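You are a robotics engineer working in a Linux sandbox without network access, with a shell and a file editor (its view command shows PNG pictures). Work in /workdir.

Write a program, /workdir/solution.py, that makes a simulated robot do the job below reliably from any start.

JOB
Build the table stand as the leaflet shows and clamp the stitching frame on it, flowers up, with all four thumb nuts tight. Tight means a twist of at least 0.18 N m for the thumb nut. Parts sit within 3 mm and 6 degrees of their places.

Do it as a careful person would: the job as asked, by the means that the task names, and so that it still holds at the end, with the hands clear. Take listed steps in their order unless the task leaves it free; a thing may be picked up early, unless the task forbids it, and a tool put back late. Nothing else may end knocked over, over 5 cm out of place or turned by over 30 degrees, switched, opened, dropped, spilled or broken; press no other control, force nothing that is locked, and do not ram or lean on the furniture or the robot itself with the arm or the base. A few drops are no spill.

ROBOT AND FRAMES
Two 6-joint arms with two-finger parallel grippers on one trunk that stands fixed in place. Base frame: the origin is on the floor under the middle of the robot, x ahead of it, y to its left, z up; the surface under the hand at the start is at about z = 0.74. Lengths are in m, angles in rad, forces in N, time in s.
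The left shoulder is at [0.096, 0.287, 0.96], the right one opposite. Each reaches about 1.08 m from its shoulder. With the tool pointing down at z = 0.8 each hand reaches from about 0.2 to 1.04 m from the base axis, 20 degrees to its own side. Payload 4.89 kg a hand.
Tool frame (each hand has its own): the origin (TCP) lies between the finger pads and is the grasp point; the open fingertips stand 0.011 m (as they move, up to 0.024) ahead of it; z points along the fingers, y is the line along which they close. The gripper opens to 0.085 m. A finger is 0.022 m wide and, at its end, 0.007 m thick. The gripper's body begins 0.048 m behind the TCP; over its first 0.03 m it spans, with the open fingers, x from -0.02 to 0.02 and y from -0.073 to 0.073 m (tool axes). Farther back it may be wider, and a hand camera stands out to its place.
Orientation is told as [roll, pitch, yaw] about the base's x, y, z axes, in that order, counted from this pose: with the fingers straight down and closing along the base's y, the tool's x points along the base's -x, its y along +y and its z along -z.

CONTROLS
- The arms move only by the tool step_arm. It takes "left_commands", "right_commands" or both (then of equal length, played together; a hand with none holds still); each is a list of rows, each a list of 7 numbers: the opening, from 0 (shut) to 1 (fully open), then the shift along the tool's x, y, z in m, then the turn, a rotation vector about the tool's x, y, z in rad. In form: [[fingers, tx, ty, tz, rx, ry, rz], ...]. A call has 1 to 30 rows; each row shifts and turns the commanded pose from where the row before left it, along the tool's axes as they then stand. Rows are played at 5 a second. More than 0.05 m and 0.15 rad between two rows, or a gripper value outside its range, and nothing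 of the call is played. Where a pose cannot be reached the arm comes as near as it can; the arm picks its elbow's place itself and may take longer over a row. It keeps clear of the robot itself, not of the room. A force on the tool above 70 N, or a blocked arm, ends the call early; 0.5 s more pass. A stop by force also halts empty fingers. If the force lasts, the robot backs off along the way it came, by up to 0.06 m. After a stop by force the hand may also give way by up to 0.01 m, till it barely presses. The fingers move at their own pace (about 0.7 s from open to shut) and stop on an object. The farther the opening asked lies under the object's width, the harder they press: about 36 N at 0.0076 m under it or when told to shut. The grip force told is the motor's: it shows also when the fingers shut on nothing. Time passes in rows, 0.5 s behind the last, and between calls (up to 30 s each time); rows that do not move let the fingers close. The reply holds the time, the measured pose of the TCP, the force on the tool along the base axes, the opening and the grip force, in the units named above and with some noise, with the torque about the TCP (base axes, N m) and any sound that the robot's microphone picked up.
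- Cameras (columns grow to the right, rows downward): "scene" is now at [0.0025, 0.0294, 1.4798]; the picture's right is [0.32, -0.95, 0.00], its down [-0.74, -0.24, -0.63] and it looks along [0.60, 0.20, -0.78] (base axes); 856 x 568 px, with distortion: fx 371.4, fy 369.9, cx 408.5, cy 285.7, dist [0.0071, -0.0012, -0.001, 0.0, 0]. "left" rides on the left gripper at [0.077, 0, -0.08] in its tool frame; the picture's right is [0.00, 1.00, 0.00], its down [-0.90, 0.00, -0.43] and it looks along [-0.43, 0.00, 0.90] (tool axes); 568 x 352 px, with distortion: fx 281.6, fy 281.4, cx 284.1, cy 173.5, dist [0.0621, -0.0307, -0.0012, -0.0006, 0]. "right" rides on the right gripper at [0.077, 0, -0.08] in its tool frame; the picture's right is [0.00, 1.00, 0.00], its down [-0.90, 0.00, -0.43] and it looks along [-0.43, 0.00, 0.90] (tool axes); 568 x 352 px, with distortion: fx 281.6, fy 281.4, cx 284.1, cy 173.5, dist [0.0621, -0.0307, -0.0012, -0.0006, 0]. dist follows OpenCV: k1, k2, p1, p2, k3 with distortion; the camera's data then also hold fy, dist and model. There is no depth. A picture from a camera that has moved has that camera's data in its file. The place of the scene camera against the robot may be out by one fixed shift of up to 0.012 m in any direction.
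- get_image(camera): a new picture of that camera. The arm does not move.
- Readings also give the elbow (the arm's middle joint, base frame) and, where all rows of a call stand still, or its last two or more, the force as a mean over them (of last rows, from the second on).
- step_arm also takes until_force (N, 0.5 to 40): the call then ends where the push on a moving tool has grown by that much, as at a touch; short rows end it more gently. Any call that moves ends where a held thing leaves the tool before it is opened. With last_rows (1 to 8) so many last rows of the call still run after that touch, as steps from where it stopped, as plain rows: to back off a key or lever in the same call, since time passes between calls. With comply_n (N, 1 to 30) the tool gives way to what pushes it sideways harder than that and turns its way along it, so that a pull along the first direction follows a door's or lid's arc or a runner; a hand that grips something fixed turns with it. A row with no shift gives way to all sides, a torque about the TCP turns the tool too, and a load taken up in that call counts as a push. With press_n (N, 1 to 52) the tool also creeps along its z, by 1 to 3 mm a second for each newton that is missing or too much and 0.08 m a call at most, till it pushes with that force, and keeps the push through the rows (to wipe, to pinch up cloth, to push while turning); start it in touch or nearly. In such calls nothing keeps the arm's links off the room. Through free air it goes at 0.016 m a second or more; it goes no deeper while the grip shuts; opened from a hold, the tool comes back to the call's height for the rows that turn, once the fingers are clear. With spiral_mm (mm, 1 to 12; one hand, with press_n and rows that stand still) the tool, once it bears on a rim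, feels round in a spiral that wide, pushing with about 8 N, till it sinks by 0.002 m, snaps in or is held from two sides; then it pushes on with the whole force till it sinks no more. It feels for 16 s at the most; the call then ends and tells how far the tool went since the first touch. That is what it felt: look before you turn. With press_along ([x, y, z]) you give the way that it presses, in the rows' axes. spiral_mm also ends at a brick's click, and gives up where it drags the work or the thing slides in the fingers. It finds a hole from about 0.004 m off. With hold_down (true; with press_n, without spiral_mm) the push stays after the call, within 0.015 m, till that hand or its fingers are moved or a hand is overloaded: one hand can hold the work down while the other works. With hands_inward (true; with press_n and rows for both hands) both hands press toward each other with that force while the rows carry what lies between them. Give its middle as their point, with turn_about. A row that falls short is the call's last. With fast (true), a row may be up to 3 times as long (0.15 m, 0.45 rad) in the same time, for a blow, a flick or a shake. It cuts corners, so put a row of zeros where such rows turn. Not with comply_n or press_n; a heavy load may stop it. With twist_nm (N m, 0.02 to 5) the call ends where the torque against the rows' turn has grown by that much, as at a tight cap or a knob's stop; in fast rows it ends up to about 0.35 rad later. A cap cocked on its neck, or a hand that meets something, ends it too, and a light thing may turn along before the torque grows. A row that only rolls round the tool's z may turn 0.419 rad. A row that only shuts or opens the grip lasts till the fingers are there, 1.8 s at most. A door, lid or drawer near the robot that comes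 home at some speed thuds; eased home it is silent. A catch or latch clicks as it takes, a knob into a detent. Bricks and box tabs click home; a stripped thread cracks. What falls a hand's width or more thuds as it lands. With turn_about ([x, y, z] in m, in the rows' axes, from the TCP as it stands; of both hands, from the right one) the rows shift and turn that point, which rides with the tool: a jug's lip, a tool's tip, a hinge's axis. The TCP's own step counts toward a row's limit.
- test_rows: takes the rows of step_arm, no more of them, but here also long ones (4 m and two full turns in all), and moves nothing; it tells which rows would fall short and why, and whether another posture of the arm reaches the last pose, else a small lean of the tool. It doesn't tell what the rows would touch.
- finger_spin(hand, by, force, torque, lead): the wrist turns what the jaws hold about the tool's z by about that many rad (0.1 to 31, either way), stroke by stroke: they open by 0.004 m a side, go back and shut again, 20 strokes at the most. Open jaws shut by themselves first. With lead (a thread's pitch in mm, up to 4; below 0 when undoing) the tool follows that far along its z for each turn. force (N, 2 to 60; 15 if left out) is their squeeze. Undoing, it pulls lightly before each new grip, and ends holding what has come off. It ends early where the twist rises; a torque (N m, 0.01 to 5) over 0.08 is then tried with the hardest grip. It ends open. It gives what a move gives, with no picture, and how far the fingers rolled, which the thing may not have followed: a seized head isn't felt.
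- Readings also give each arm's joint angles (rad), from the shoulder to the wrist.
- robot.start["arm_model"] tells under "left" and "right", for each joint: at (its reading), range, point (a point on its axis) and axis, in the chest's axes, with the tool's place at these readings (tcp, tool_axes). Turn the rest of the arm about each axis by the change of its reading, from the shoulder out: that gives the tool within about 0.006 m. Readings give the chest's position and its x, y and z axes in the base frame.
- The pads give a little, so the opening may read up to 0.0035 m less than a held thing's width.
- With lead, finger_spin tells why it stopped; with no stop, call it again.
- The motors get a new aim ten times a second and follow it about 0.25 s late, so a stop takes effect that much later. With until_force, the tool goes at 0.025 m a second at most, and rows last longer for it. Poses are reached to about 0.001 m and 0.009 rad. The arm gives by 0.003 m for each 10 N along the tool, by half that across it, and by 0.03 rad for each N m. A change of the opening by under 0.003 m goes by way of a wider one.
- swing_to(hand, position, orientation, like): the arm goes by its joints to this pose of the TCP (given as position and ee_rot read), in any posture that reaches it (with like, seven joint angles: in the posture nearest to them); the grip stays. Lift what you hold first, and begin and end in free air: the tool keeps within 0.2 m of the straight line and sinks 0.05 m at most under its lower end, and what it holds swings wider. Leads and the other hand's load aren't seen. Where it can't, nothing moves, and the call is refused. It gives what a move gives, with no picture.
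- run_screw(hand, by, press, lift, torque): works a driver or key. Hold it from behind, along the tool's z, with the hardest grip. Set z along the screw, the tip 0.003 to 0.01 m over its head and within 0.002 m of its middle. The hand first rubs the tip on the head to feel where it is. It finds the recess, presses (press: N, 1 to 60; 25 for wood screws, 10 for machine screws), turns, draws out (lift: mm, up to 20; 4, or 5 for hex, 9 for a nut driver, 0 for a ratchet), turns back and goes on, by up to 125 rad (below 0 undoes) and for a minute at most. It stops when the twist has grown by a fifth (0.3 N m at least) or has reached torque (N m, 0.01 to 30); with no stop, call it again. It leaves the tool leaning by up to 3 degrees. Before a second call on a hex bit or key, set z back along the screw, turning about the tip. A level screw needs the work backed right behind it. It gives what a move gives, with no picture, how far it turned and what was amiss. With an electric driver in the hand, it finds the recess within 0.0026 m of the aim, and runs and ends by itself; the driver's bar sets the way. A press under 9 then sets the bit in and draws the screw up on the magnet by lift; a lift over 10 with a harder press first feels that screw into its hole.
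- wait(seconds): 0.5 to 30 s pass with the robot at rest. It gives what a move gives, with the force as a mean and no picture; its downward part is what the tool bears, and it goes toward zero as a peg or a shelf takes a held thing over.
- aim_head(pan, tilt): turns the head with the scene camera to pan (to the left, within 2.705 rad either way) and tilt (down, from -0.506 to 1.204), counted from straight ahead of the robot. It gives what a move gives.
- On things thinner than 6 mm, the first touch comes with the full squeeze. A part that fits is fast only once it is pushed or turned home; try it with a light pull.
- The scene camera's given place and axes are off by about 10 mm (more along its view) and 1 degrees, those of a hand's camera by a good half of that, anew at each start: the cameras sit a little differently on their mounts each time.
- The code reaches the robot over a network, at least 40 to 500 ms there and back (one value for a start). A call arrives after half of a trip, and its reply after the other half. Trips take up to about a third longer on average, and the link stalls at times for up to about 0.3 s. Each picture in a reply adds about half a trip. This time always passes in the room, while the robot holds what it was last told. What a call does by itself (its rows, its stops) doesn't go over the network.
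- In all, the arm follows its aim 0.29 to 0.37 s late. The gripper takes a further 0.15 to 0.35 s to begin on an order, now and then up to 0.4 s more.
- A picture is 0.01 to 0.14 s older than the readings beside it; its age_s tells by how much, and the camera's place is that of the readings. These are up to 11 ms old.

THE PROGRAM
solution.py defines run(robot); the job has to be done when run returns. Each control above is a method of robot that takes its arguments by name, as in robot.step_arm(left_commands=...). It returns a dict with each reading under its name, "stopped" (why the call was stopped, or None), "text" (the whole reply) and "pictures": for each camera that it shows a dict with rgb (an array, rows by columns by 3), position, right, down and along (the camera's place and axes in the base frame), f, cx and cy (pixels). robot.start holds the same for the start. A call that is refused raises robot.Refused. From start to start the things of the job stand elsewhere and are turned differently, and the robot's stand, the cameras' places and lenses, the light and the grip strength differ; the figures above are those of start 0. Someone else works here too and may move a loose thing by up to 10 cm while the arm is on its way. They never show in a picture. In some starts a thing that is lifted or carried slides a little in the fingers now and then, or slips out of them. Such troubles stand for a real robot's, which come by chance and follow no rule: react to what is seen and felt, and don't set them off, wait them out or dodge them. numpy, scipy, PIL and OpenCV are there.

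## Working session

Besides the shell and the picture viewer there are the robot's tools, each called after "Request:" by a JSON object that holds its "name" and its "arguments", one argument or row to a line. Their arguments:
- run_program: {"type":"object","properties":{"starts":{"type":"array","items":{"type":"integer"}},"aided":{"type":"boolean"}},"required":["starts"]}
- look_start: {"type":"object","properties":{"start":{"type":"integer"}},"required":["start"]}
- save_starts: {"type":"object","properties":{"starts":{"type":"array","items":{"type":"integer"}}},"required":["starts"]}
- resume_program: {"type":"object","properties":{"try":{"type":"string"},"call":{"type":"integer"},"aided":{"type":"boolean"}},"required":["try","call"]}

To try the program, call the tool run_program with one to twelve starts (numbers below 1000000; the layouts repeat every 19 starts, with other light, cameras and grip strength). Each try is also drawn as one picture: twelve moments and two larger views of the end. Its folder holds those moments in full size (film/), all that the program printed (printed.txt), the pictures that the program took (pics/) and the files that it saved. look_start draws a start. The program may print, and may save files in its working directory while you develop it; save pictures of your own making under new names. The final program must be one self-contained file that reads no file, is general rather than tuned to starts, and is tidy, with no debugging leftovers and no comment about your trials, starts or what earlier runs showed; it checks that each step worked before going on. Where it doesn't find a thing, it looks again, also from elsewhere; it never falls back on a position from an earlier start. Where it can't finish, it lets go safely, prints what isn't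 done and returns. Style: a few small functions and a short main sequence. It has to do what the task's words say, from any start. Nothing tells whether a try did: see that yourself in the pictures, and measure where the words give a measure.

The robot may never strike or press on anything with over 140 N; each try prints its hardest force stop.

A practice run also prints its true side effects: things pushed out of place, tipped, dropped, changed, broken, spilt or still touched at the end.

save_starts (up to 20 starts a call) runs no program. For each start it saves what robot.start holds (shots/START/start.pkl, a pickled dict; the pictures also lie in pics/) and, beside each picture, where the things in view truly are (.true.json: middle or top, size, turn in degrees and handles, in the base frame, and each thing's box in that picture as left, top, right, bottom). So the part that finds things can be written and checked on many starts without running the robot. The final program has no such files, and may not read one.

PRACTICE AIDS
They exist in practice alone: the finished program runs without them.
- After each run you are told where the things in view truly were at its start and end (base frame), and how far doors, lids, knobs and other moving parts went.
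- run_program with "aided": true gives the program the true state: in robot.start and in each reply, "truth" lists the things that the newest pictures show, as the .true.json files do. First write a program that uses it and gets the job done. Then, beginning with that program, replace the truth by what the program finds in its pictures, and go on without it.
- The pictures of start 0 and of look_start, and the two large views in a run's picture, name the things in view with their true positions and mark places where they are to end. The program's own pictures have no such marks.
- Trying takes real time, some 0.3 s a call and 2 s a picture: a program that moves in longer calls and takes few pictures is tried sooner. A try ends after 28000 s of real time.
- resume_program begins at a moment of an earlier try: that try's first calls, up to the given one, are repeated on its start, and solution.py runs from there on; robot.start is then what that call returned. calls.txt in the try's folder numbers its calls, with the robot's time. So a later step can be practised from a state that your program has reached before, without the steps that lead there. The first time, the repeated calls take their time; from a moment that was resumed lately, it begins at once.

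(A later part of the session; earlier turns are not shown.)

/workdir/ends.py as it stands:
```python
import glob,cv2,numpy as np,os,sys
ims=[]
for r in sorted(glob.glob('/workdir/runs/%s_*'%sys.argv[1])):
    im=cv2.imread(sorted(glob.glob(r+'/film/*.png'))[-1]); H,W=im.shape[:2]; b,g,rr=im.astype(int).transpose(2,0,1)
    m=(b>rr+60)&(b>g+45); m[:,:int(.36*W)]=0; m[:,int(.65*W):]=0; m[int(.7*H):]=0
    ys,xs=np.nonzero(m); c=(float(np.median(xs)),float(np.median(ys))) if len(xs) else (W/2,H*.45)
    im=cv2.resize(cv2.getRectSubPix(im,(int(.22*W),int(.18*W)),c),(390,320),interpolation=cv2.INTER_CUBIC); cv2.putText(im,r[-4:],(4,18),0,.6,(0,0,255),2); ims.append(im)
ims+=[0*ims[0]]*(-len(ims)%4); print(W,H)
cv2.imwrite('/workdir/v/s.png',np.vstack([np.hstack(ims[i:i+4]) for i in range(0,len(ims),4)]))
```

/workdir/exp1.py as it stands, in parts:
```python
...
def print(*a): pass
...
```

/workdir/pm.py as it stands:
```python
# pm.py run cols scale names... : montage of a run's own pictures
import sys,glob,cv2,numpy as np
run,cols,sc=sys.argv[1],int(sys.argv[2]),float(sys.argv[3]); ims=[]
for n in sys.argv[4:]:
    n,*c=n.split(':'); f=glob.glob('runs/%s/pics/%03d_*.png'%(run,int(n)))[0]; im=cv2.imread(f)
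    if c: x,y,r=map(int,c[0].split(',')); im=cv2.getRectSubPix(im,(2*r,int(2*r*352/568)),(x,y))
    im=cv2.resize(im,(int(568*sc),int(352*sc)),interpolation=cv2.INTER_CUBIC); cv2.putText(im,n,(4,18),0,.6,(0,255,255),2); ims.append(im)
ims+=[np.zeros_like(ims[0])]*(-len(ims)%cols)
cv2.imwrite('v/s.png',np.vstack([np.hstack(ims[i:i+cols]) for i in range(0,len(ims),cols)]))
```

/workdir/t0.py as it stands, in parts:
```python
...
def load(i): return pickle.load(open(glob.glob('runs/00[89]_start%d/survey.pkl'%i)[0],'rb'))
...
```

Request:
{"name": "run_program", "arguments": {
  "starts": [2004,2006,2007,2008,2009,2010,2012,2013,2014,2018]
}}

```text
start 2004: the program ran to its end; ended at 1784 s after 490 calls; force stops 0; side effects: none; picture: runs/036_start2004/film.png
truly, at the start (base frame, m): stand board middle [0.581, 0.21, 0.751], turned -90.0 degrees; stand leg middle [0.66, 0.004, 0.819], turned -90.0 degrees; toe clamp middle [0.52, 0.015, 0.75], turned -155.0 degrees; stand leg middle [0.66, -0.063, 0.819], turned -90.0 degrees; toe clamp middle [0.502, -0.098, 0.75], turned -20.0 degrees; stand leg middle [0.659, -0.129, 0.819], turned -90.0 degrees; toe clamp middle [0.444, -0.086, 0.75], turned 177.0 degrees; stand leg middle [0.659, -0.196, 0.819], turned -90.0 degrees; toe clamp middle [0.455, -0.188, 0.75], turned -175.0 degrees; side bar middle [0.769, 0.467, 0.75], turned 179.0 degrees; side bar middle [0.682, 0.565, 0.75], turned -2.0 degrees; stitching frame middle [0.54, 0.518, 0.747], turned -100.0 degrees; needle dish middle [0.582, 0.007, 0.752], turned -94.0 degrees; pincushion middle [0.815, -0.007, 0.762], turned -177.0 degrees; chart post middle [0.731, -0.035, 0.823], turned -90.0 degrees; stitch chart card middle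 [0.729, -0.17, 0.78], turned -90.0 degrees
truly, at the end (base frame, m): stand board middle [0.581, 0.21, 0.751], turned -90.0 degrees; stand leg middle [0.484, 0.325, 0.821], turned 89.0 degrees; toe clamp middle [0.494, 0.094, 0.878], turned 89.0 degrees; stand leg middle [0.484, 0.095, 0.821], turned 89.0 degrees; toe clamp middle [0.667, 0.326, 0.878], turned -90.0 degrees; toe clamp middle [0.496, 0.325, 0.878], turned 91.0 degrees; stand leg middle [0.677, 0.325, 0.821], turned 89.0 degrees; toe clamp middle [0.667, 0.095, 0.878], turned -90.0 degrees; side bar middle [0.58, 0.09, 0.862], turned -90.0 degrees; side bar middle [0.581, 0.329, 0.862], turned 90.0 degrees; stitching frame middle [0.581, 0.209, 0.871], turned -90.0 degrees; needle dish middle [0.469, 0.249, 0.768], turned -90.0 degrees; pincushion middle [0.469, 0.155, 0.771], turned -5.0 degrees; chart post middle [0.703, 0.21, 0.825], turned -90.0 degrees; stitch chart card middle [0.703, 0.21, 0.924], turned 90.0 degrees; thumb nut middle [0.678, 0.095, 0.896], turned 65.0 degrees
setback: the thumb nut slipped out
the stand is built and the frame is clamped

start 2006: the program ran to its end; ended at 1437 s after 464 calls; force stops 0; side effects: none; picture: runs/036_start2006/film.png
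truly, at the start (base frame, m): stand board middle [0.585, 0.202, 0.751], turned 0.0 degrees; stand leg middle [0.585, -0.003, 0.819], turned -84.0 degrees; toe clamp middle [0.404, 0.009, 0.75], turned 24.0 degrees; stand leg middle [0.593, -0.07, 0.819], turned -84.0 degrees; toe clamp middle [0.434, -0.201, 0.75], turned -51.0 degrees; stand leg middle [0.6, -0.136, 0.819], turned -84.0 degrees; toe clamp middle [0.459, -0.099, 0.75], turned 178.0 degrees; stand leg middle [0.608, -0.202, 0.819], turned -84.0 degrees; toe clamp middle [0.355, -0.113, 0.75], turned 0.0 degrees; side bar middle [0.57, 0.544, 0.75], turned -2.0 degrees; side bar middle [0.73, 0.563, 0.75], turned -96.0 degrees; stitching frame middle [0.434, 0.523, 0.747], turned -83.0 degrees; needle dish middle [0.512, -0.044, 0.752], turned -87.0 degrees; pincushion middle [0.807, -0.07, 0.762], turned 168.0 degrees; chart post middle [0.681, -0.035, 0.823], turned -90.0 degrees; stitch chart card middle [0.679, -0.17, 0.78], turned -90.0 degrees
truly, at the end (base frame, m): stand board middle [0.585, 0.202, 0.751], turned 0.0 degrees; stand leg middle [0.47, 0.106, 0.821], turned 178.0 degrees; toe clamp middle [0.7, 0.287, 0.878], turned -1.0 degrees; stand leg middle [0.471, 0.299, 0.821], turned 88.0 degrees; toe clamp middle [0.471, 0.288, 0.878], turned 0.0 degrees; stand leg middle [0.701, 0.298, 0.821], turned 179.0 degrees; toe clamp middle [0.7, 0.115, 0.878], turned 180.0 degrees; stand leg middle [0.7, 0.104, 0.821], turned 179.0 degrees; toe clamp middle [0.47, 0.116, 0.878], turned -180.0 degrees; side bar middle [0.705, 0.201, 0.862], turned 0.0 degrees; side bar middle [0.466, 0.202, 0.862], turned 180.0 degrees; stitching frame middle [0.586, 0.201, 0.871], turned 0.0 degrees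; needle dish middle [0.544, 0.09, 0.768], turned 180.0 degrees; pincushion middle [0.64, 0.09, 0.771], turned 80.0 degrees; chart post middle [0.586, 0.324, 0.825], turned -180.0 degrees; stitch chart card middle [0.587, 0.324, 0.924], turned -180.0 degrees
the stand is built and the frame is clamped

start 2007: the program ran to its end; ended at 1676 s after 531 calls; force stops 0; side effects: none; picture: runs/036_start2007/film.png
truly, at the start (base frame, m): stand board middle [0.658, 0.252, 0.751], turned 95.0 degrees; stand leg middle [0.749, 0.039, 0.819], turned -92.0 degrees; toe clamp middle [0.596, -0.129, 0.75], turned 49.0 degrees; stand leg middle [0.747, -0.028, 0.819], turned -92.0 degrees; toe clamp middle [0.574, 0.053, 0.75], turned 103.0 degrees; stand leg middle [0.745, -0.094, 0.819], turned -92.0 degrees; toe clamp middle [0.583, -0.028, 0.75], turned -91.0 degrees; stand leg middle [0.743, -0.161, 0.819], turned -92.0 degrees; toe clamp middle [0.651, -0.186, 0.75], turned 176.0 degrees; side bar middle [0.792, 0.661, 0.75], turned -87.0 degrees; side bar middle [0.832, 0.539, 0.75], turned -86.0 degrees; stitching frame middle [0.57, 0.594, 0.747], turned -91.0 degrees; needle dish middle [0.651, 0.007, 0.752], turned -96.0 degrees; pincushion middle [0.893, 0.196, 0.762], turned 105.0 degrees; chart post middle [0.834, 0.002, 0.823], turned -87.0 degrees; stitch chart card middle [0.84, -0.132, 0.78], turned -87.0 degrees
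truly, at the end (base frame, m): stand board middle [0.658, 0.252, 0.751], turned 95.0 degrees; stand leg middle [0.746, 0.375, 0.821], turned 94.0 degrees; toe clamp middle [0.583, 0.131, 0.878], turned 96.0 degrees; toe clamp middle [0.563, 0.36, 0.878], turned 95.0 degrees; stand leg middle [0.552, 0.359, 0.821], turned 93.0 degrees; toe clamp middle [0.754, 0.145, 0.878], turned -85.0 degrees; stand leg middle [0.571, 0.129, 0.821], turned 3.0 degrees; toe clamp middle [0.735, 0.374, 0.878], turned -84.0 degrees; side bar middle [0.669, 0.133, 0.862], turned -85.0 degrees; side bar middle [0.649, 0.371, 0.862], turned 95.0 degrees; stitching frame middle [0.659, 0.251, 0.871], turned 95.0 degrees; needle dish middle [0.774, 0.222, 0.768], turned 95.0 degrees; pincushion middle [0.765, 0.316, 0.771], turned -4.0 degrees; chart post middle [0.537, 0.242, 0.825], turned -86.0 degrees; stitch chart card middle [0.538, 0.242, 0.924], turned 94.0 degrees; thumb nut middle [0.552, 0.359, 0.896], turned 14.0 degrees
setback: the pincushion slipped out
setback: the side bar slipped out
setback: the thumb nut slipped out
setback: the thumb nut slipped out
the stand is built and the frame is clamped

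start 2008: the program ran to its end; ended at 1725 s after 504 calls; force stops 0; side effects: none; picture: runs/036_start2008/film.png
truly, at the start (base frame, m): stand board middle [0.687, 0.217, 0.751], turned -91.0 degrees; stand leg middle [0.755, 0.005, 0.819], turned -89.0 degrees; toe clamp middle [0.56, 0.027, 0.75], turned 33.0 degrees; stand leg middle [0.756, -0.062, 0.819], turned -89.0 degrees; toe clamp middle [0.684, 0.041, 0.75], turned -90.0 degrees; stand leg middle [0.758, -0.128, 0.819], turned -89.0 degrees; toe clamp middle [0.582, -0.095, 0.75], turned 89.0 degrees; stand leg middle [0.759, -0.195, 0.819], turned -89.0 degrees; toe clamp middle [0.499, 0.035, 0.75], turned -151.0 degrees; side bar middle [0.729, 0.51, 0.75], turned 1.0 degrees; side bar middle [0.911, 0.543, 0.75], turned -108.0 degrees; stitching frame middle [0.594, 0.517, 0.747], turned -90.0 degrees; needle dish middle [0.669, -0.048, 0.752], turned -106.0 degrees; pincushion middle [0.976, -0.065, 0.762], turned -90.0 degrees; chart post middle [0.833, -0.022, 0.823], turned -90.0 degrees; stitch chart card middle [0.831, -0.157, 0.78], turned -90.0 degrees
truly, at the end (base frame, m): stand board middle [0.687, 0.217, 0.751], turned -91.0 degrees; toe clamp middle [0.599, 0.103, 0.878], turned 89.0 degrees; stand leg middle [0.786, 0.33, 0.821], turned 178.0 degrees; toe clamp middle [0.603, 0.333, 0.878], turned 89.0 degrees; stand leg middle [0.592, 0.333, 0.821], turned -93.0 degrees; toe clamp middle [0.771, 0.1, 0.878], turned -92.0 degrees; stand leg middle [0.588, 0.103, 0.821], turned -2.0 degrees; toe clamp middle [0.775, 0.33, 0.878], turned -91.0 degrees; side bar middle [0.69, 0.337, 0.862], turned 89.0 degrees; side bar middle [0.685, 0.097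, 0.862], turned -91.0 degrees; stitching frame middle [0.687, 0.217, 0.871], turned -91.0 degrees; needle dish middle [0.576, 0.259, 0.768], turned -91.0 degrees; pincushion middle [0.574, 0.164, 0.771], turned -155.0 degrees; chart post middle [0.809, 0.215, 0.825], turned -90.0 degrees; stitch chart card middle [0.809, 0.215, 0.924], turned -90.0 degrees; thumb nut middle [0.786, 0.33, 0.896], turned -72.0 degrees
the stand is built and the frame is clamped

start 2009: the program ran to its end; ended at 1633 s after 526 calls; force stops 0; side effects: none; picture: runs/036_start2009/film.png
truly, at the start (base frame, m): stand board middle [0.647, 0.269, 0.751], turned -91.0 degrees; stand leg middle [0.693, 0.078, 0.819], turned -90.0 degrees; toe clamp middle [0.856, 0.005, 0.75], turned -122.0 degrees; stand leg middle [0.693, 0.011, 0.819], turned -90.0 degrees; toe clamp middle [0.539, 0.083, 0.75], turned -75.0 degrees; stand leg middle [0.692, -0.055, 0.819], turned -90.0 degrees; toe clamp middle [0.496, -0.1, 0.75], turned 30.0 degrees; stand leg middle [0.692, -0.122, 0.819], turned -90.0 degrees; toe clamp middle [0.553, -0.182, 0.75], turned -160.0 degrees; side bar middle [0.698, 0.6, 0.75], turned 4.0 degrees; side bar middle [0.847, 0.596, 0.75], turned -146.0 degrees; stitching frame middle [0.555, 0.592, 0.747], turned -96.0 degrees; needle dish middle [0.615, -0.022, 0.752], turned -104.0 degrees; pincushion middle [0.897, -0.105, 0.762], turned -162.0 degrees; chart post middle [0.778, 0.031, 0.823], turned -90.0 degrees; stitch chart card middle [0.776, -0.104, 0.78], turned -90.0 degrees
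truly, at the end (base frame, m): stand board middle [0.647, 0.269, 0.751], turned -91.0 degrees; stand leg middle [0.551, 0.385, 0.821], turned 88.0 degrees; toe clamp middle [0.56, 0.155, 0.878], turned 90.0 degrees; stand leg middle [0.549, 0.155, 0.821], turned 178.0 degrees; toe clamp middle [0.562, 0.384, 0.878], turned 90.0 degrees; stand leg middle [0.745, 0.383, 0.821], turned 178.0 degrees; toe clamp middle [0.732, 0.153, 0.878], turned -90.0 degrees; toe clamp middle [0.734, 0.384, 0.878], turned -91.0 degrees; side bar middle [0.649, 0.388, 0.862], turned 89.0 degrees; side bar middle [0.646, 0.149, 0.862], turned -90.0 degrees; stitching frame middle [0.647, 0.269, 0.871], turned -91.0 degrees; needle dish middle [0.534, 0.309, 0.768], turned -91.0 degrees; pincushion middle [0.534, 0.215, 0.771], turned 33.0 degrees; chart post middle [0.769, 0.268, 0.825], turned -91.0 degrees; stitch chart card middle [0.769, 0.268, 0.924], turned 89.0 degrees; thumb nut middle [0.745, 0.383, 0.896], turned -105.0 degrees
setback: the left arm was stopped: stopped in row 3 (left hand): the force on the tool changed by as much as was asked; the commanded pose now lies on the row's line, as far along as the tool got
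setback: the side bar slipped out
the stand is built and the frame is clamped

start 2010: the program ran to its end; ended at 1725 s after 565 calls; force stops 0; side effects: none; picture: runs/036_start2010/film.png
truly, at the start (base frame, m): stand board middle [0.584, 0.099, 0.751], turned -89.0 degrees; stand leg middle [0.646, -0.1, 0.819], turned -90.0 degrees; toe clamp middle [0.803, 0.019, 0.75], turned 92.0 degrees; stand leg middle [0.646, -0.167, 0.819], turned -90.0 degrees; toe clamp middle [0.39, 0.055, 0.75], turned -151.0 degrees; stand leg middle [0.646, -0.233, 0.819], turned -90.0 degrees; toe clamp middle [0.689, -0.355, 0.75], turned -87.0 degrees; stand leg middle [0.646, -0.3, 0.819], turned -90.0 degrees; toe clamp middle [0.469, -0.318, 0.75], turned -110.0 degrees; side bar middle [0.634, 0.411, 0.75], turned 0.0 degrees; side bar middle [0.763, 0.389, 0.75], turned 4.0 degrees; stitching frame middle [0.488, 0.417, 0.747], turned -80.0 degrees; needle dish middle [0.555, -0.118, 0.752], turned 103.0 degrees; pincushion middle [0.582, -0.201, 0.762], turned 86.0 degrees; chart post middle [0.73, -0.129, 0.823], turned -87.0 degrees; stitch chart card middle [0.735, -0.264, 0.78], turned -87.0 degrees
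truly, at the end (base frame, m): stand board middle [0.547, 0.175, 0.751], turned -62.0 degrees; stand leg middle [0.578, 0.322, 0.821], turned 117.0 degrees; toe clamp middle [0.568, 0.317, 0.878], turned -62.0 degrees; toe clamp middle [0.678, 0.114, 0.878], turned -61.0 degrees; stand leg middle [0.517, 0.027, 0.821], turned 27.0 degrees; toe clamp middle [0.417, 0.234, 0.878], turned 120.0 degrees; stand leg middle [0.407, 0.23, 0.821], turned 27.0 degrees; toe clamp middle [0.527, 0.032, 0.878], turned 118.0 degrees; side bar middle [0.604, 0.069, 0.862], turned -62.0 degrees; side bar middle [0.491, 0.279, 0.862], turned 118.0 degrees; stitching frame middle [0.548, 0.174, 0.871], turned -62.0 degrees; needle dish middle [0.43, 0.156, 0.768], turned -61.0 degrees; pincushion middle [0.475, 0.073, 0.771], turned 142.0 degrees; chart post middle [0.655, 0.232, 0.825], turned -62.0 degrees; stitch chart card middle [0.655, 0.232, 0.924], turned -62.0 degrees; thumb nut middle [0.578, 0.322, 0.896], turned -139.0 degrees
setback: the side bar is not seen in the hand
setback: the side bar is not seen in the hand
setback: the side bar slipped out
setback: the card slipped out
the stand is built and the frame is clamped

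start 2012: the program ran to its end; ended at 1730 s after 493 calls; force stops 0; side effects: none; picture: runs/036_start2012/film.png
truly, at the start (base frame, m): stand board middle [0.55, 0.224, 0.751], turned -88.0 degrees; stand leg middle [0.646, 0.0, 0.819], turned -90.0 degrees; toe clamp middle [0.501, 0.027, 0.75], turned -28.0 degrees; stand leg middle [0.646, -0.067, 0.819], turned -90.0 degrees; toe clamp middle [0.498, -0.047, 0.75], turned -149.0 degrees; stand leg middle [0.646, -0.133, 0.819], turned -90.0 degrees; toe clamp middle [0.494, -0.13, 0.75], turned -142.0 degrees; stand leg middle [0.646, -0.2, 0.819], turned -90.0 degrees; toe clamp middle [0.385, -0.173, 0.75], turned 177.0 degrees; side bar middle [0.63, 0.528, 0.75], turned -3.0 degrees; side bar middle [0.792, 0.602, 0.75], turned 133.0 degrees; stitching frame middle [0.496, 0.537, 0.747], turned -98.0 degrees; needle dish middle [0.576, -0.071, 0.752], turned -93.0 degrees; pincushion middle [0.438, -0.238, 0.762], turned 80.0 degrees; chart post middle [0.744, -0.045, 0.823], turned -91.0 degrees; stitch chart card middle [0.738, -0.18, 0.78], turned -91.0 degrees
truly, at the end (base frame, m): stand board middle [0.549, 0.224, 0.751], turned -88.0 degrees; toe clamp middle [0.458, 0.334, 0.878], turned 91.0 degrees; stand leg middle [0.641, 0.343, 0.821], turned -179.0 degrees; toe clamp middle [0.63, 0.343, 0.878], turned -88.0 degrees; stand leg middle [0.457, 0.105, 0.821], turned -178.0 degrees; toe clamp middle [0.639, 0.112, 0.878], turned -86.0 degrees; stand leg middle [0.448, 0.335, 0.821], turned 91.0 degrees; toe clamp middle [0.468, 0.106, 0.878], turned 93.0 degrees; side bar middle [0.544, 0.344, 0.862], turned 93.0 degrees; side bar middle [0.554,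 0.105, 0.862], turned -87.0 degrees; stitching frame middle [0.549, 0.224, 0.871], turned -87.0 degrees; needle dish middle [0.436, 0.259, 0.768], turned -88.0 degrees; pincushion middle [0.439, 0.164, 0.771], turned -19.0 degrees; chart post middle [0.671, 0.229, 0.825], turned -87.0 degrees; stitch chart card middle [0.673, 0.229, 0.924], turned 93.0 degrees; thumb nut middle [0.448, 0.335, 0.896], turned 100.0 degrees
setback: the side bar slipped out
the stand is built and the frame is clamped

start 2013: the program ran to its end; ended at 1665 s after 498 calls; force stops 0; side effects: none; picture: runs/036_start2013/film.png
truly, at the start (base frame, m): stand board middle [0.537, 0.146, 0.751], turned -92.0 degrees; stand leg middle [0.609, -0.067, 0.819], turned -93.0 degrees; toe clamp middle [0.421, -0.063, 0.75], turned 96.0 degrees; stand leg middle [0.605, -0.134, 0.819], turned -93.0 degrees; toe clamp middle [0.437, -0.116, 0.75], turned -88.0 degrees; stand leg middle [0.601, -0.2, 0.819], turned -93.0 degrees; toe clamp middle [0.395, -0.207, 0.75], turned -34.0 degrees; stand leg middle [0.597, -0.267, 0.819], turned -93.0 degrees; toe clamp middle [0.408, -0.295, 0.75], turned -80.0 degrees; side bar middle [0.62, 0.499, 0.75], turned -8.0 degrees; side bar middle [0.744, 0.445, 0.75], turned -1.0 degrees; stitching frame middle [0.464, 0.484, 0.747], turned -95.0 degrees; needle dish middle [0.511, -0.099, 0.752], turned -91.0 degrees; pincushion middle [0.502, -0.163, 0.76], turned -3.0 degrees; chart post middle [0.709, -0.105, 0.823], turned -98.0 degrees; stitch chart card middle [0.687, -0.239, 0.78], turned -98.0 degrees
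truly, at the end (base frame, m): stand board middle [0.537, 0.146, 0.751], turned -92.0 degrees; toe clamp middle [0.454, 0.264, 0.878], turned 87.0 degrees; stand leg middle [0.638, 0.258, 0.821], turned 176.0 degrees; toe clamp middle [0.627, 0.258, 0.878], turned -93.0 degrees; stand leg middle [0.436, 0.035, 0.821], turned 177.0 degrees; toe clamp middle [0.618, 0.029, 0.878], turned -92.0 degrees; stand leg middle [0.444, 0.265, 0.821], turned 86.0 degrees; toe clamp middle [0.447, 0.034, 0.878], turned 88.0 degrees; side bar middle [0.542, 0.266, 0.862], turned 88.0 degrees; side bar middle [0.533, 0.027, 0.862], turned -92.0 degrees; stitching frame middle [0.537, 0.147, 0.871], turned -92.0 degrees; needle dish middle [0.426, 0.19, 0.768], turned 88.0 degrees; pincushion middle [0.423, 0.095, 0.771], turned 69.0 degrees; chart post middle [0.659, 0.142, 0.825], turned -92.0 degrees; stitch chart card middle [0.66, 0.142, 0.925], turned 88.0 degrees; thumb nut middle [0.638, 0.258, 0.896], turned 49.0 degrees
setback: the toe clamp is not in the grip
setback: the card slipped out
the stand is built and the frame is clamped

start 2014: the program ran to its end; ended at 1673 s after 453 calls; force stops 0; side effects: none; picture: runs/036_start2014/film.png
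truly, at the start (base frame, m): stand board middle [0.631, 0.26, 0.751], turned -90.0 degrees; stand leg middle [0.7, 0.043, 0.819], turned -93.0 degrees; toe clamp middle [0.435, 0.227, 0.75], turned 1.0 degrees; stand leg middle [0.696, -0.024, 0.819], turned -93.0 degrees; toe clamp middle [0.457, 0.011, 0.75], turned 134.0 degrees; stand leg middle [0.692, -0.09, 0.819], turned -93.0 degrees; toe clamp middle [0.611, 0.064, 0.75], turned 176.0 degrees; stand leg middle [0.689, -0.157, 0.819], turned -93.0 degrees; toe clamp middle [0.443, -0.068, 0.75], turned -149.0 degrees; side bar middle [0.717, 0.621, 0.75], turned 44.0 degrees; side bar middle [0.839, 0.361, 0.75], turned 7.0 degrees; stitching frame middle [0.518, 0.57, 0.747], turned -87.0 degrees; needle dish middle [0.53, -0.08, 0.752], turned 158.0 degrees; pincushion middle [0.834, 0.148, 0.762], turned 87.0 degrees; chart post middle [0.781, 0.015, 0.823], turned -90.0 degrees; stitch chart card middle [0.779, -0.12, 0.78], turned -90.0 degrees
truly, at the end (base frame, m): stand board middle [0.631, 0.26, 0.751], turned -90.0 degrees; stand leg middle [0.534, 0.145, 0.821], turned 89.0 degrees; toe clamp middle [0.717, 0.374, 0.878], turned -91.0 degrees; toe clamp middle [0.545, 0.145, 0.878], turned 89.0 degrees; stand leg middle [0.728, 0.145, 0.821], turned 179.0 degrees; toe clamp middle [0.545, 0.374, 0.878], turned 90.0 degrees; stand leg middle [0.534, 0.375, 0.821], turned 89.0 degrees; toe clamp middle [0.717, 0.144, 0.878], turned -89.0 degrees; side bar middle [0.631, 0.38, 0.862], turned 90.0 degrees; side bar middle [0.631, 0.14, 0.862], turned -90.0 degrees; stitching frame middle [0.632, 0.259, 0.871], turned -90.0 degrees; needle dish middle [0.519, 0.299, 0.768], turned -90.0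 degrees; pincushion middle [0.519, 0.205, 0.771], turned -18.0 degrees; chart post middle [0.753, 0.26, 0.825], turned -90.0 degrees; stitch chart card middle [0.753, 0.26, 0.924], turned 90.0 degrees; thumb nut middle [0.534, 0.375, 0.896], turned 3.0 degrees
the stand is built and the frame is clamped

start 2018: the program ran to its end; ended at 1534 s after 449 calls; force stops 0; side effects: none; picture: runs/036_start2018/film.png
truly, at the start (base frame, m): stand board middle [0.593, 0.212, 0.751], turned -91.0 degrees; stand leg middle [0.651, -0.021, 0.819], turned -95.0 degrees; toe clamp middle [0.415, 0.011, 0.75], turned -103.0 degrees; stand leg middle [0.645, -0.088, 0.819], turned -95.0 degrees; toe clamp middle [0.818, -0.109, 0.75], turned -155.0 degrees; stand leg middle [0.64, -0.154, 0.819], turned -95.0 degrees; toe clamp middle [0.415, -0.1, 0.75], turned -108.0 degrees; stand leg middle [0.634, -0.22, 0.819], turned -95.0 degrees; toe clamp middle [0.492, -0.161, 0.75], turned -109.0 degrees; side bar middle [0.638, 0.509, 0.75], turned -1.0 degrees; side bar middle [0.815, 0.546, 0.75], turned 178.0 degrees; stitching frame middle [0.514, 0.52, 0.747], turned -90.0 degrees; needle dish middle [0.514, 0.009, 0.752], turned 171.0 degrees; pincushion middle [0.48, -0.071, 0.762], turned 11.0 degrees; chart post middle [0.727, -0.031, 0.823], turned -87.0 degrees; stitch chart card middle [0.733, -0.166, 0.78], turned -87.0 degrees
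truly, at the end (base frame, m): stand board middle [0.593, 0.211, 0.751], turned -91.0 degrees; stand leg middle [0.494, 0.098, 0.821], turned 88.0 degrees; toe clamp middle [0.505, 0.098, 0.878], turned 89.0 degrees; stand leg middle [0.692, 0.325, 0.821], turned 178.0 degrees; toe clamp middle [0.509, 0.327, 0.878], turned 89.0 degrees; toe clamp middle [0.677, 0.096, 0.878], turned -91.0 degrees; stand leg middle [0.498, 0.328, 0.821], turned 88.0 degrees; toe clamp middle [0.681, 0.325, 0.878], turned -92.0 degrees; side bar middle [0.595, 0.331, 0.862], turned 89.0 degrees; side bar middle [0.591, 0.091, 0.862], turned -91.0 degrees; stitching frame middle [0.593, 0.211, 0.871], turned -91.0 degrees; needle dish middle [0.482, 0.254, 0.768], turned -91.0 degrees; pincushion middle [0.48, 0.158, 0.771], turned -98.0 degrees; chart post middle [0.715, 0.21, 0.825], turned -90.0 degrees; stitch chart card middle [0.715, 0.21, 0.924], turned 90.0 degrees; thumb nut middle [0.688, 0.095, 0.896], turned 30.0 degrees
the stand is built and the frame is clamped
```

```bash
cd /workdir && export OMP_NUM_THREADS=1 OPENBLAS_NUM_THREADS=1 && python ends.py 036 && cp v/s.png v/s2.png && python - <<'EOF'
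import glob,os,json
r='/workdir/runs/036_start2010'
calls=[l.split() for l in open(r+'/calls.txt')]
ims=[c for c in calls if c[3]=='get_image']; fs=sorted(glob.glob(r+'/pics/*.json'),key=lambda f:int(os.path.basename(f).split('_')[0]))[3:]
for c,f in zip(ims,fs):
    if 40<int(c[0])<300: print('%s/%ss:%s%s'%(c[0],c[1],os.path.basename(f)[:5],[round(x,2) for x in json.load(open(f))['position']]),end=' ')
print([c[:2] for c in calls if c[3]=='wait'])
EOF
```

```text
640 400
42/65.6s:051_r[0.69, 0.05, 1.06] 45/83.9s:056_l[0.57, -0.19, 0.93] 50/98.7s:063_l[0.47, 0.21, 0.94] 56/107.1s:070_l[0.47, 0.21, 0.95] 58/112.0s:073_l[0.49, -0.09, 0.89] 63/122.6s:079_l[0.38, 0.1, 0.9] 79/146.8s:098_l[0.34, 0.11, 0.9] 81/152.9s:101_l[0.65, -0.24, 1.0] 86/165.9s:107_l[0.61, -0.01, 1.0] 95/181.5s:117_l[0.61, -0.01, 1.01] 97/188.5s:120_l[0.72, -0.1, 1.0] 103/204.0s:127_l[0.6, 0.22, 1.0] 112/219.3s:137_l[0.6, 0.22, 1.01] 115/226.8s:141_r[0.65, -0.15, 1.01] 120/239.0s:147_r[0.41, -0.02, 1.0] 125/245.7s:152_r[0.41, -0.02, 1.03] 134/261.6s:162_r[0.42, -0.02, 1.04] 136/266.3s:165_r[0.65, -0.22, 1.0] 141/277.9s:170_r[0.41, 0.21, 1.0] 150/293.5s:180_r[0.41, 0.21, 1.01] 153/302.4s:184_l[0.77, 0.3, 0.92] 158/315.2s:189_l[0.5, -0.02, 1.06] 161/318.8s:193_l[0.5, -0.02, 1.0] 165/328.1s:197_l[0.67, 0.04, 1.06] 167/331.7s:199_l[0.52, 0.17, 1.06] 169/335.5s:201_l[0.51, -0.01, 1.12] 171/339.3s:204_l[0.53, -0.13, 1.06] 173/343.9s:206_l[0.77, 0.3, 0.92] 177/350.2s:210_l[0.77, 0.3, 0.85] 185/367.0s:219_l[0.81, 0.51, 1.06] 187/370.6s:221_l[0.61, 0.52, 1.06] 189/374.2s:224_l[0.72, 0.36, 1.06] 191/378.0s:226_l[0.81, 0.28, 1.06] 194/394.0s:230_r[0.45, -0.28, 1.15] 196/395.8s:232_r[0.58, -0.28, 1.15] 198/397.6s:234_r[0.68, -0.28, 1.15] 200/400.0s:236_r[0.68, -0.02, 1.15] 202/401.8s:238_r[0.58, -0.02, 1.15] 204/403.8s:240_r[0.45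, -0.02, 1.15] 207/409.7s:243_l[0.45, 0.58, 1.15] 209/411.7s:245_l[0.58, 0.58, 1.15] 211/413.5s:247_l[0.68, 0.58, 1.15] 213/416.1s:250_l[0.68, 0.28, 1.15] 215/417.9s:252_l[0.58, 0.28, 1.15] 217/419.9s:254_l[0.45, 0.28, 1.15] 219/427.3s:256_l[0.64, 0.57, 0.92] 224/439.3s:262_l[0.68, 0.11, 1.06] 227/442.9s:265_l[0.69, 0.12, 1.0] 232/451.1s:270_l[0.69, 0.12, 1.04] 234/456.6s:272_l[0.67, 0.42, 0.92] 239/470.8s:278_l[0.57, 0.32, 1.06] 242/474.4s:281_l[0.57, 0.33, 0.99] 246/482.1s:285_l[0.57, 0.33, 1.04] 248/485.6s:287_l[0.49, 0.59, 0.93] 253/496.6s:293_l[0.55, 0.31, 1.04] 261/512.9s:301_l[0.55, 0.31, 1.06] 263/520.3s:304_l[0.43, -0.02, 0.92] 269/537.9s:310_l[0.75, 0.16, 1.07] 288/582.7s:331_l[0.75, 0.16, 1.06] 290/586.4s:333_l[0.55, -0.35, 0.92] 296/603.0s:339_l[0.45, -0.01, 1.06] [['162', '320.4'], ['178', '351.8'], ['181', '359.6'], ['516', '1616.3'], ['562', '1718.9']]
```

View /workdir/runs/036_start2010/film.png

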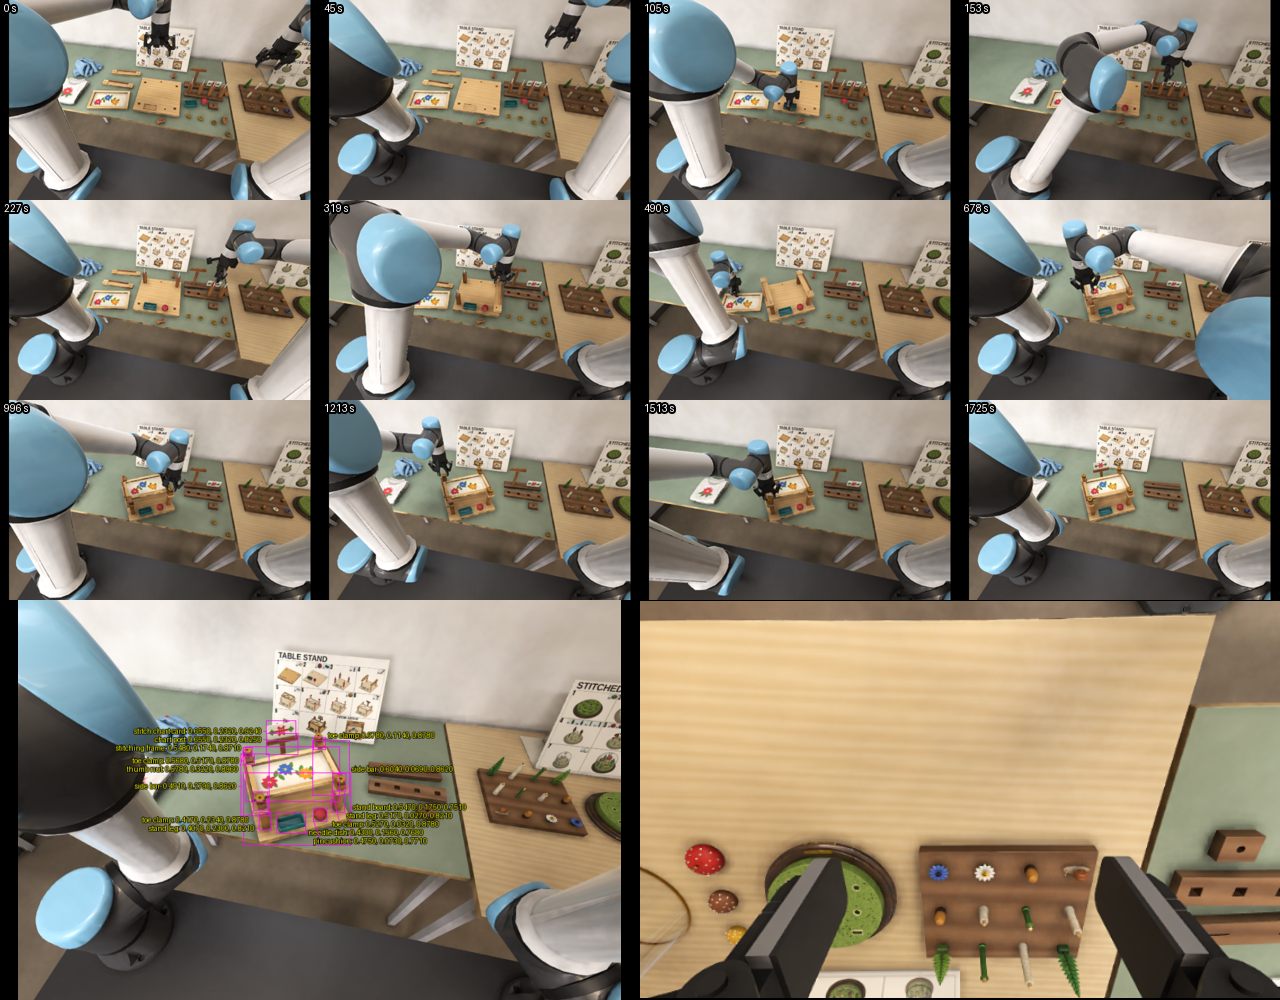

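View /workdir/v/s2.png

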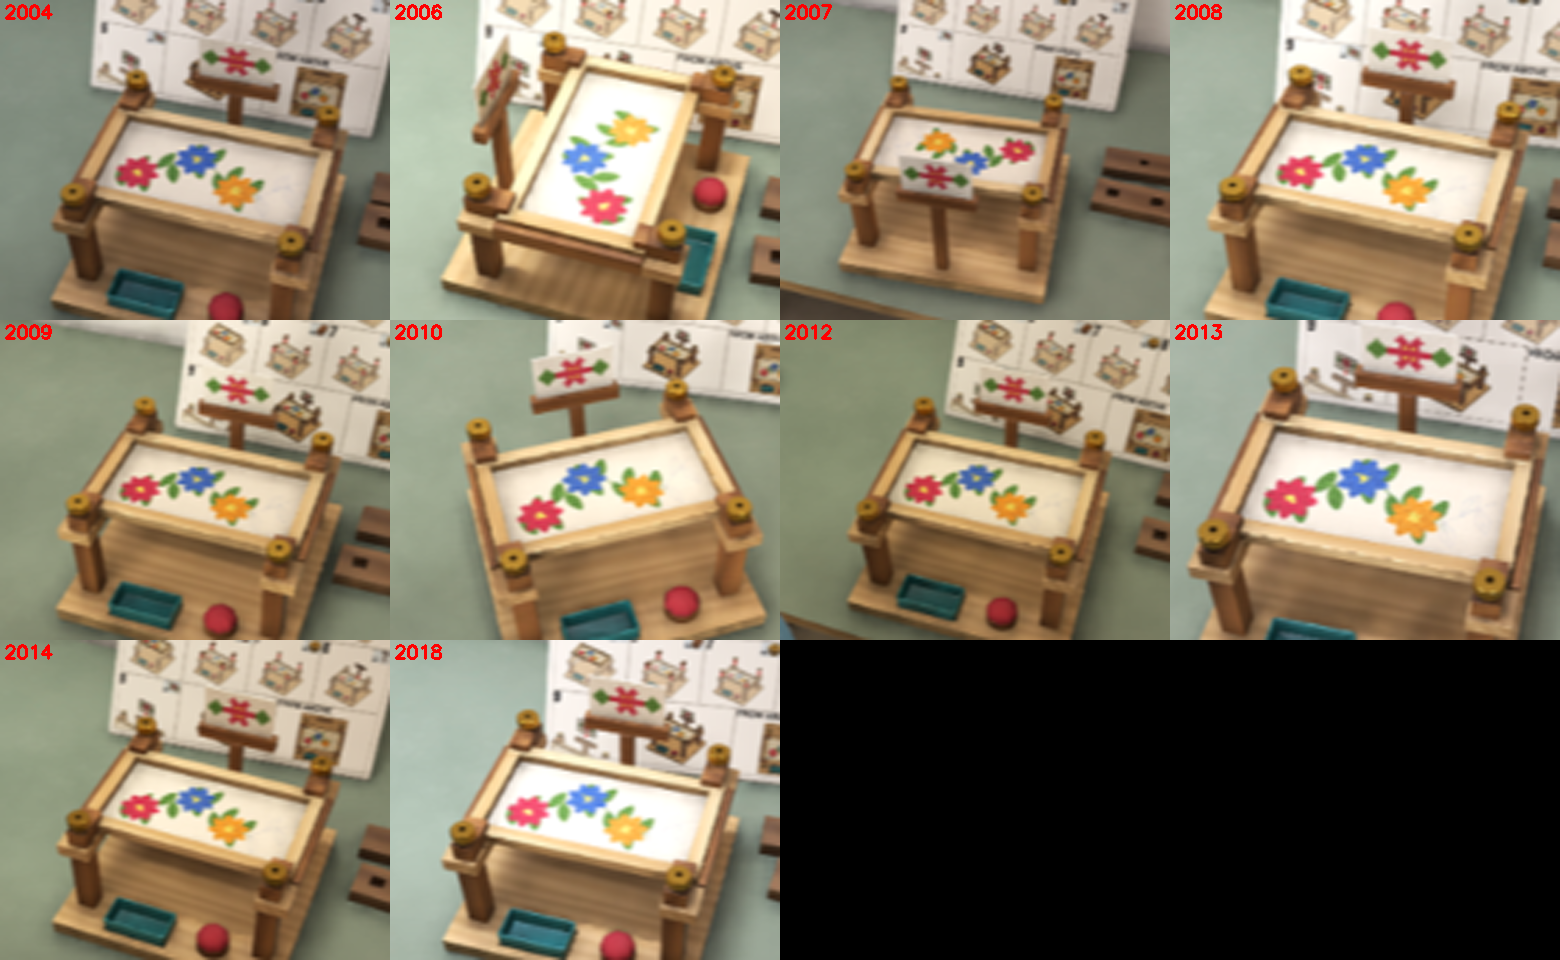

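```bash
cd /workdir && export OMP_NUM_THREADS=1 OPENBLAS_NUM_THREADS=1 && sed -n 153,186p runs/036_start2010/calls.txt | tr '\n' ';'; python pm.py 036_start2010 3 0.85 184 189 193 197 199 201 204 206 210 219 221 224
```

```text
153 302.4 s get_image;154 306.6 s step_arm;155 308.7 s step_arm;156 310.4 s step_arm;157 315.2 s step_arm;158 315.2 s get_image;159 317.1 s step_arm;160 318.8 s step_arm;161 318.8 s get_image;162 320.4 s wait;163 322.6 s step_arm;164 328.1 s step_arm;165 328.1 s get_image;166 331.7 s step_arm;167 331.7 s get_image;168 335.5 s step_arm;169 335.5 s get_image;170 339.3 s step_arm;171 339.3 s get_image;172 343.8 s step_arm;173 343.9 s get_image;174 347.1 s step_arm;175 348.4 s step_arm;176 350.1 s step_arm;177 350.2 s get_image;178 351.8 s wait;179 353.9 s step_arm;180 358.1 s step_arm;181 359.6 s wait;182 361.3 s step_arm;183 363.0 s step_arm;184 366.9 s step_arm;185 367.0 s get_image;186 370.5 s step_arm;
```

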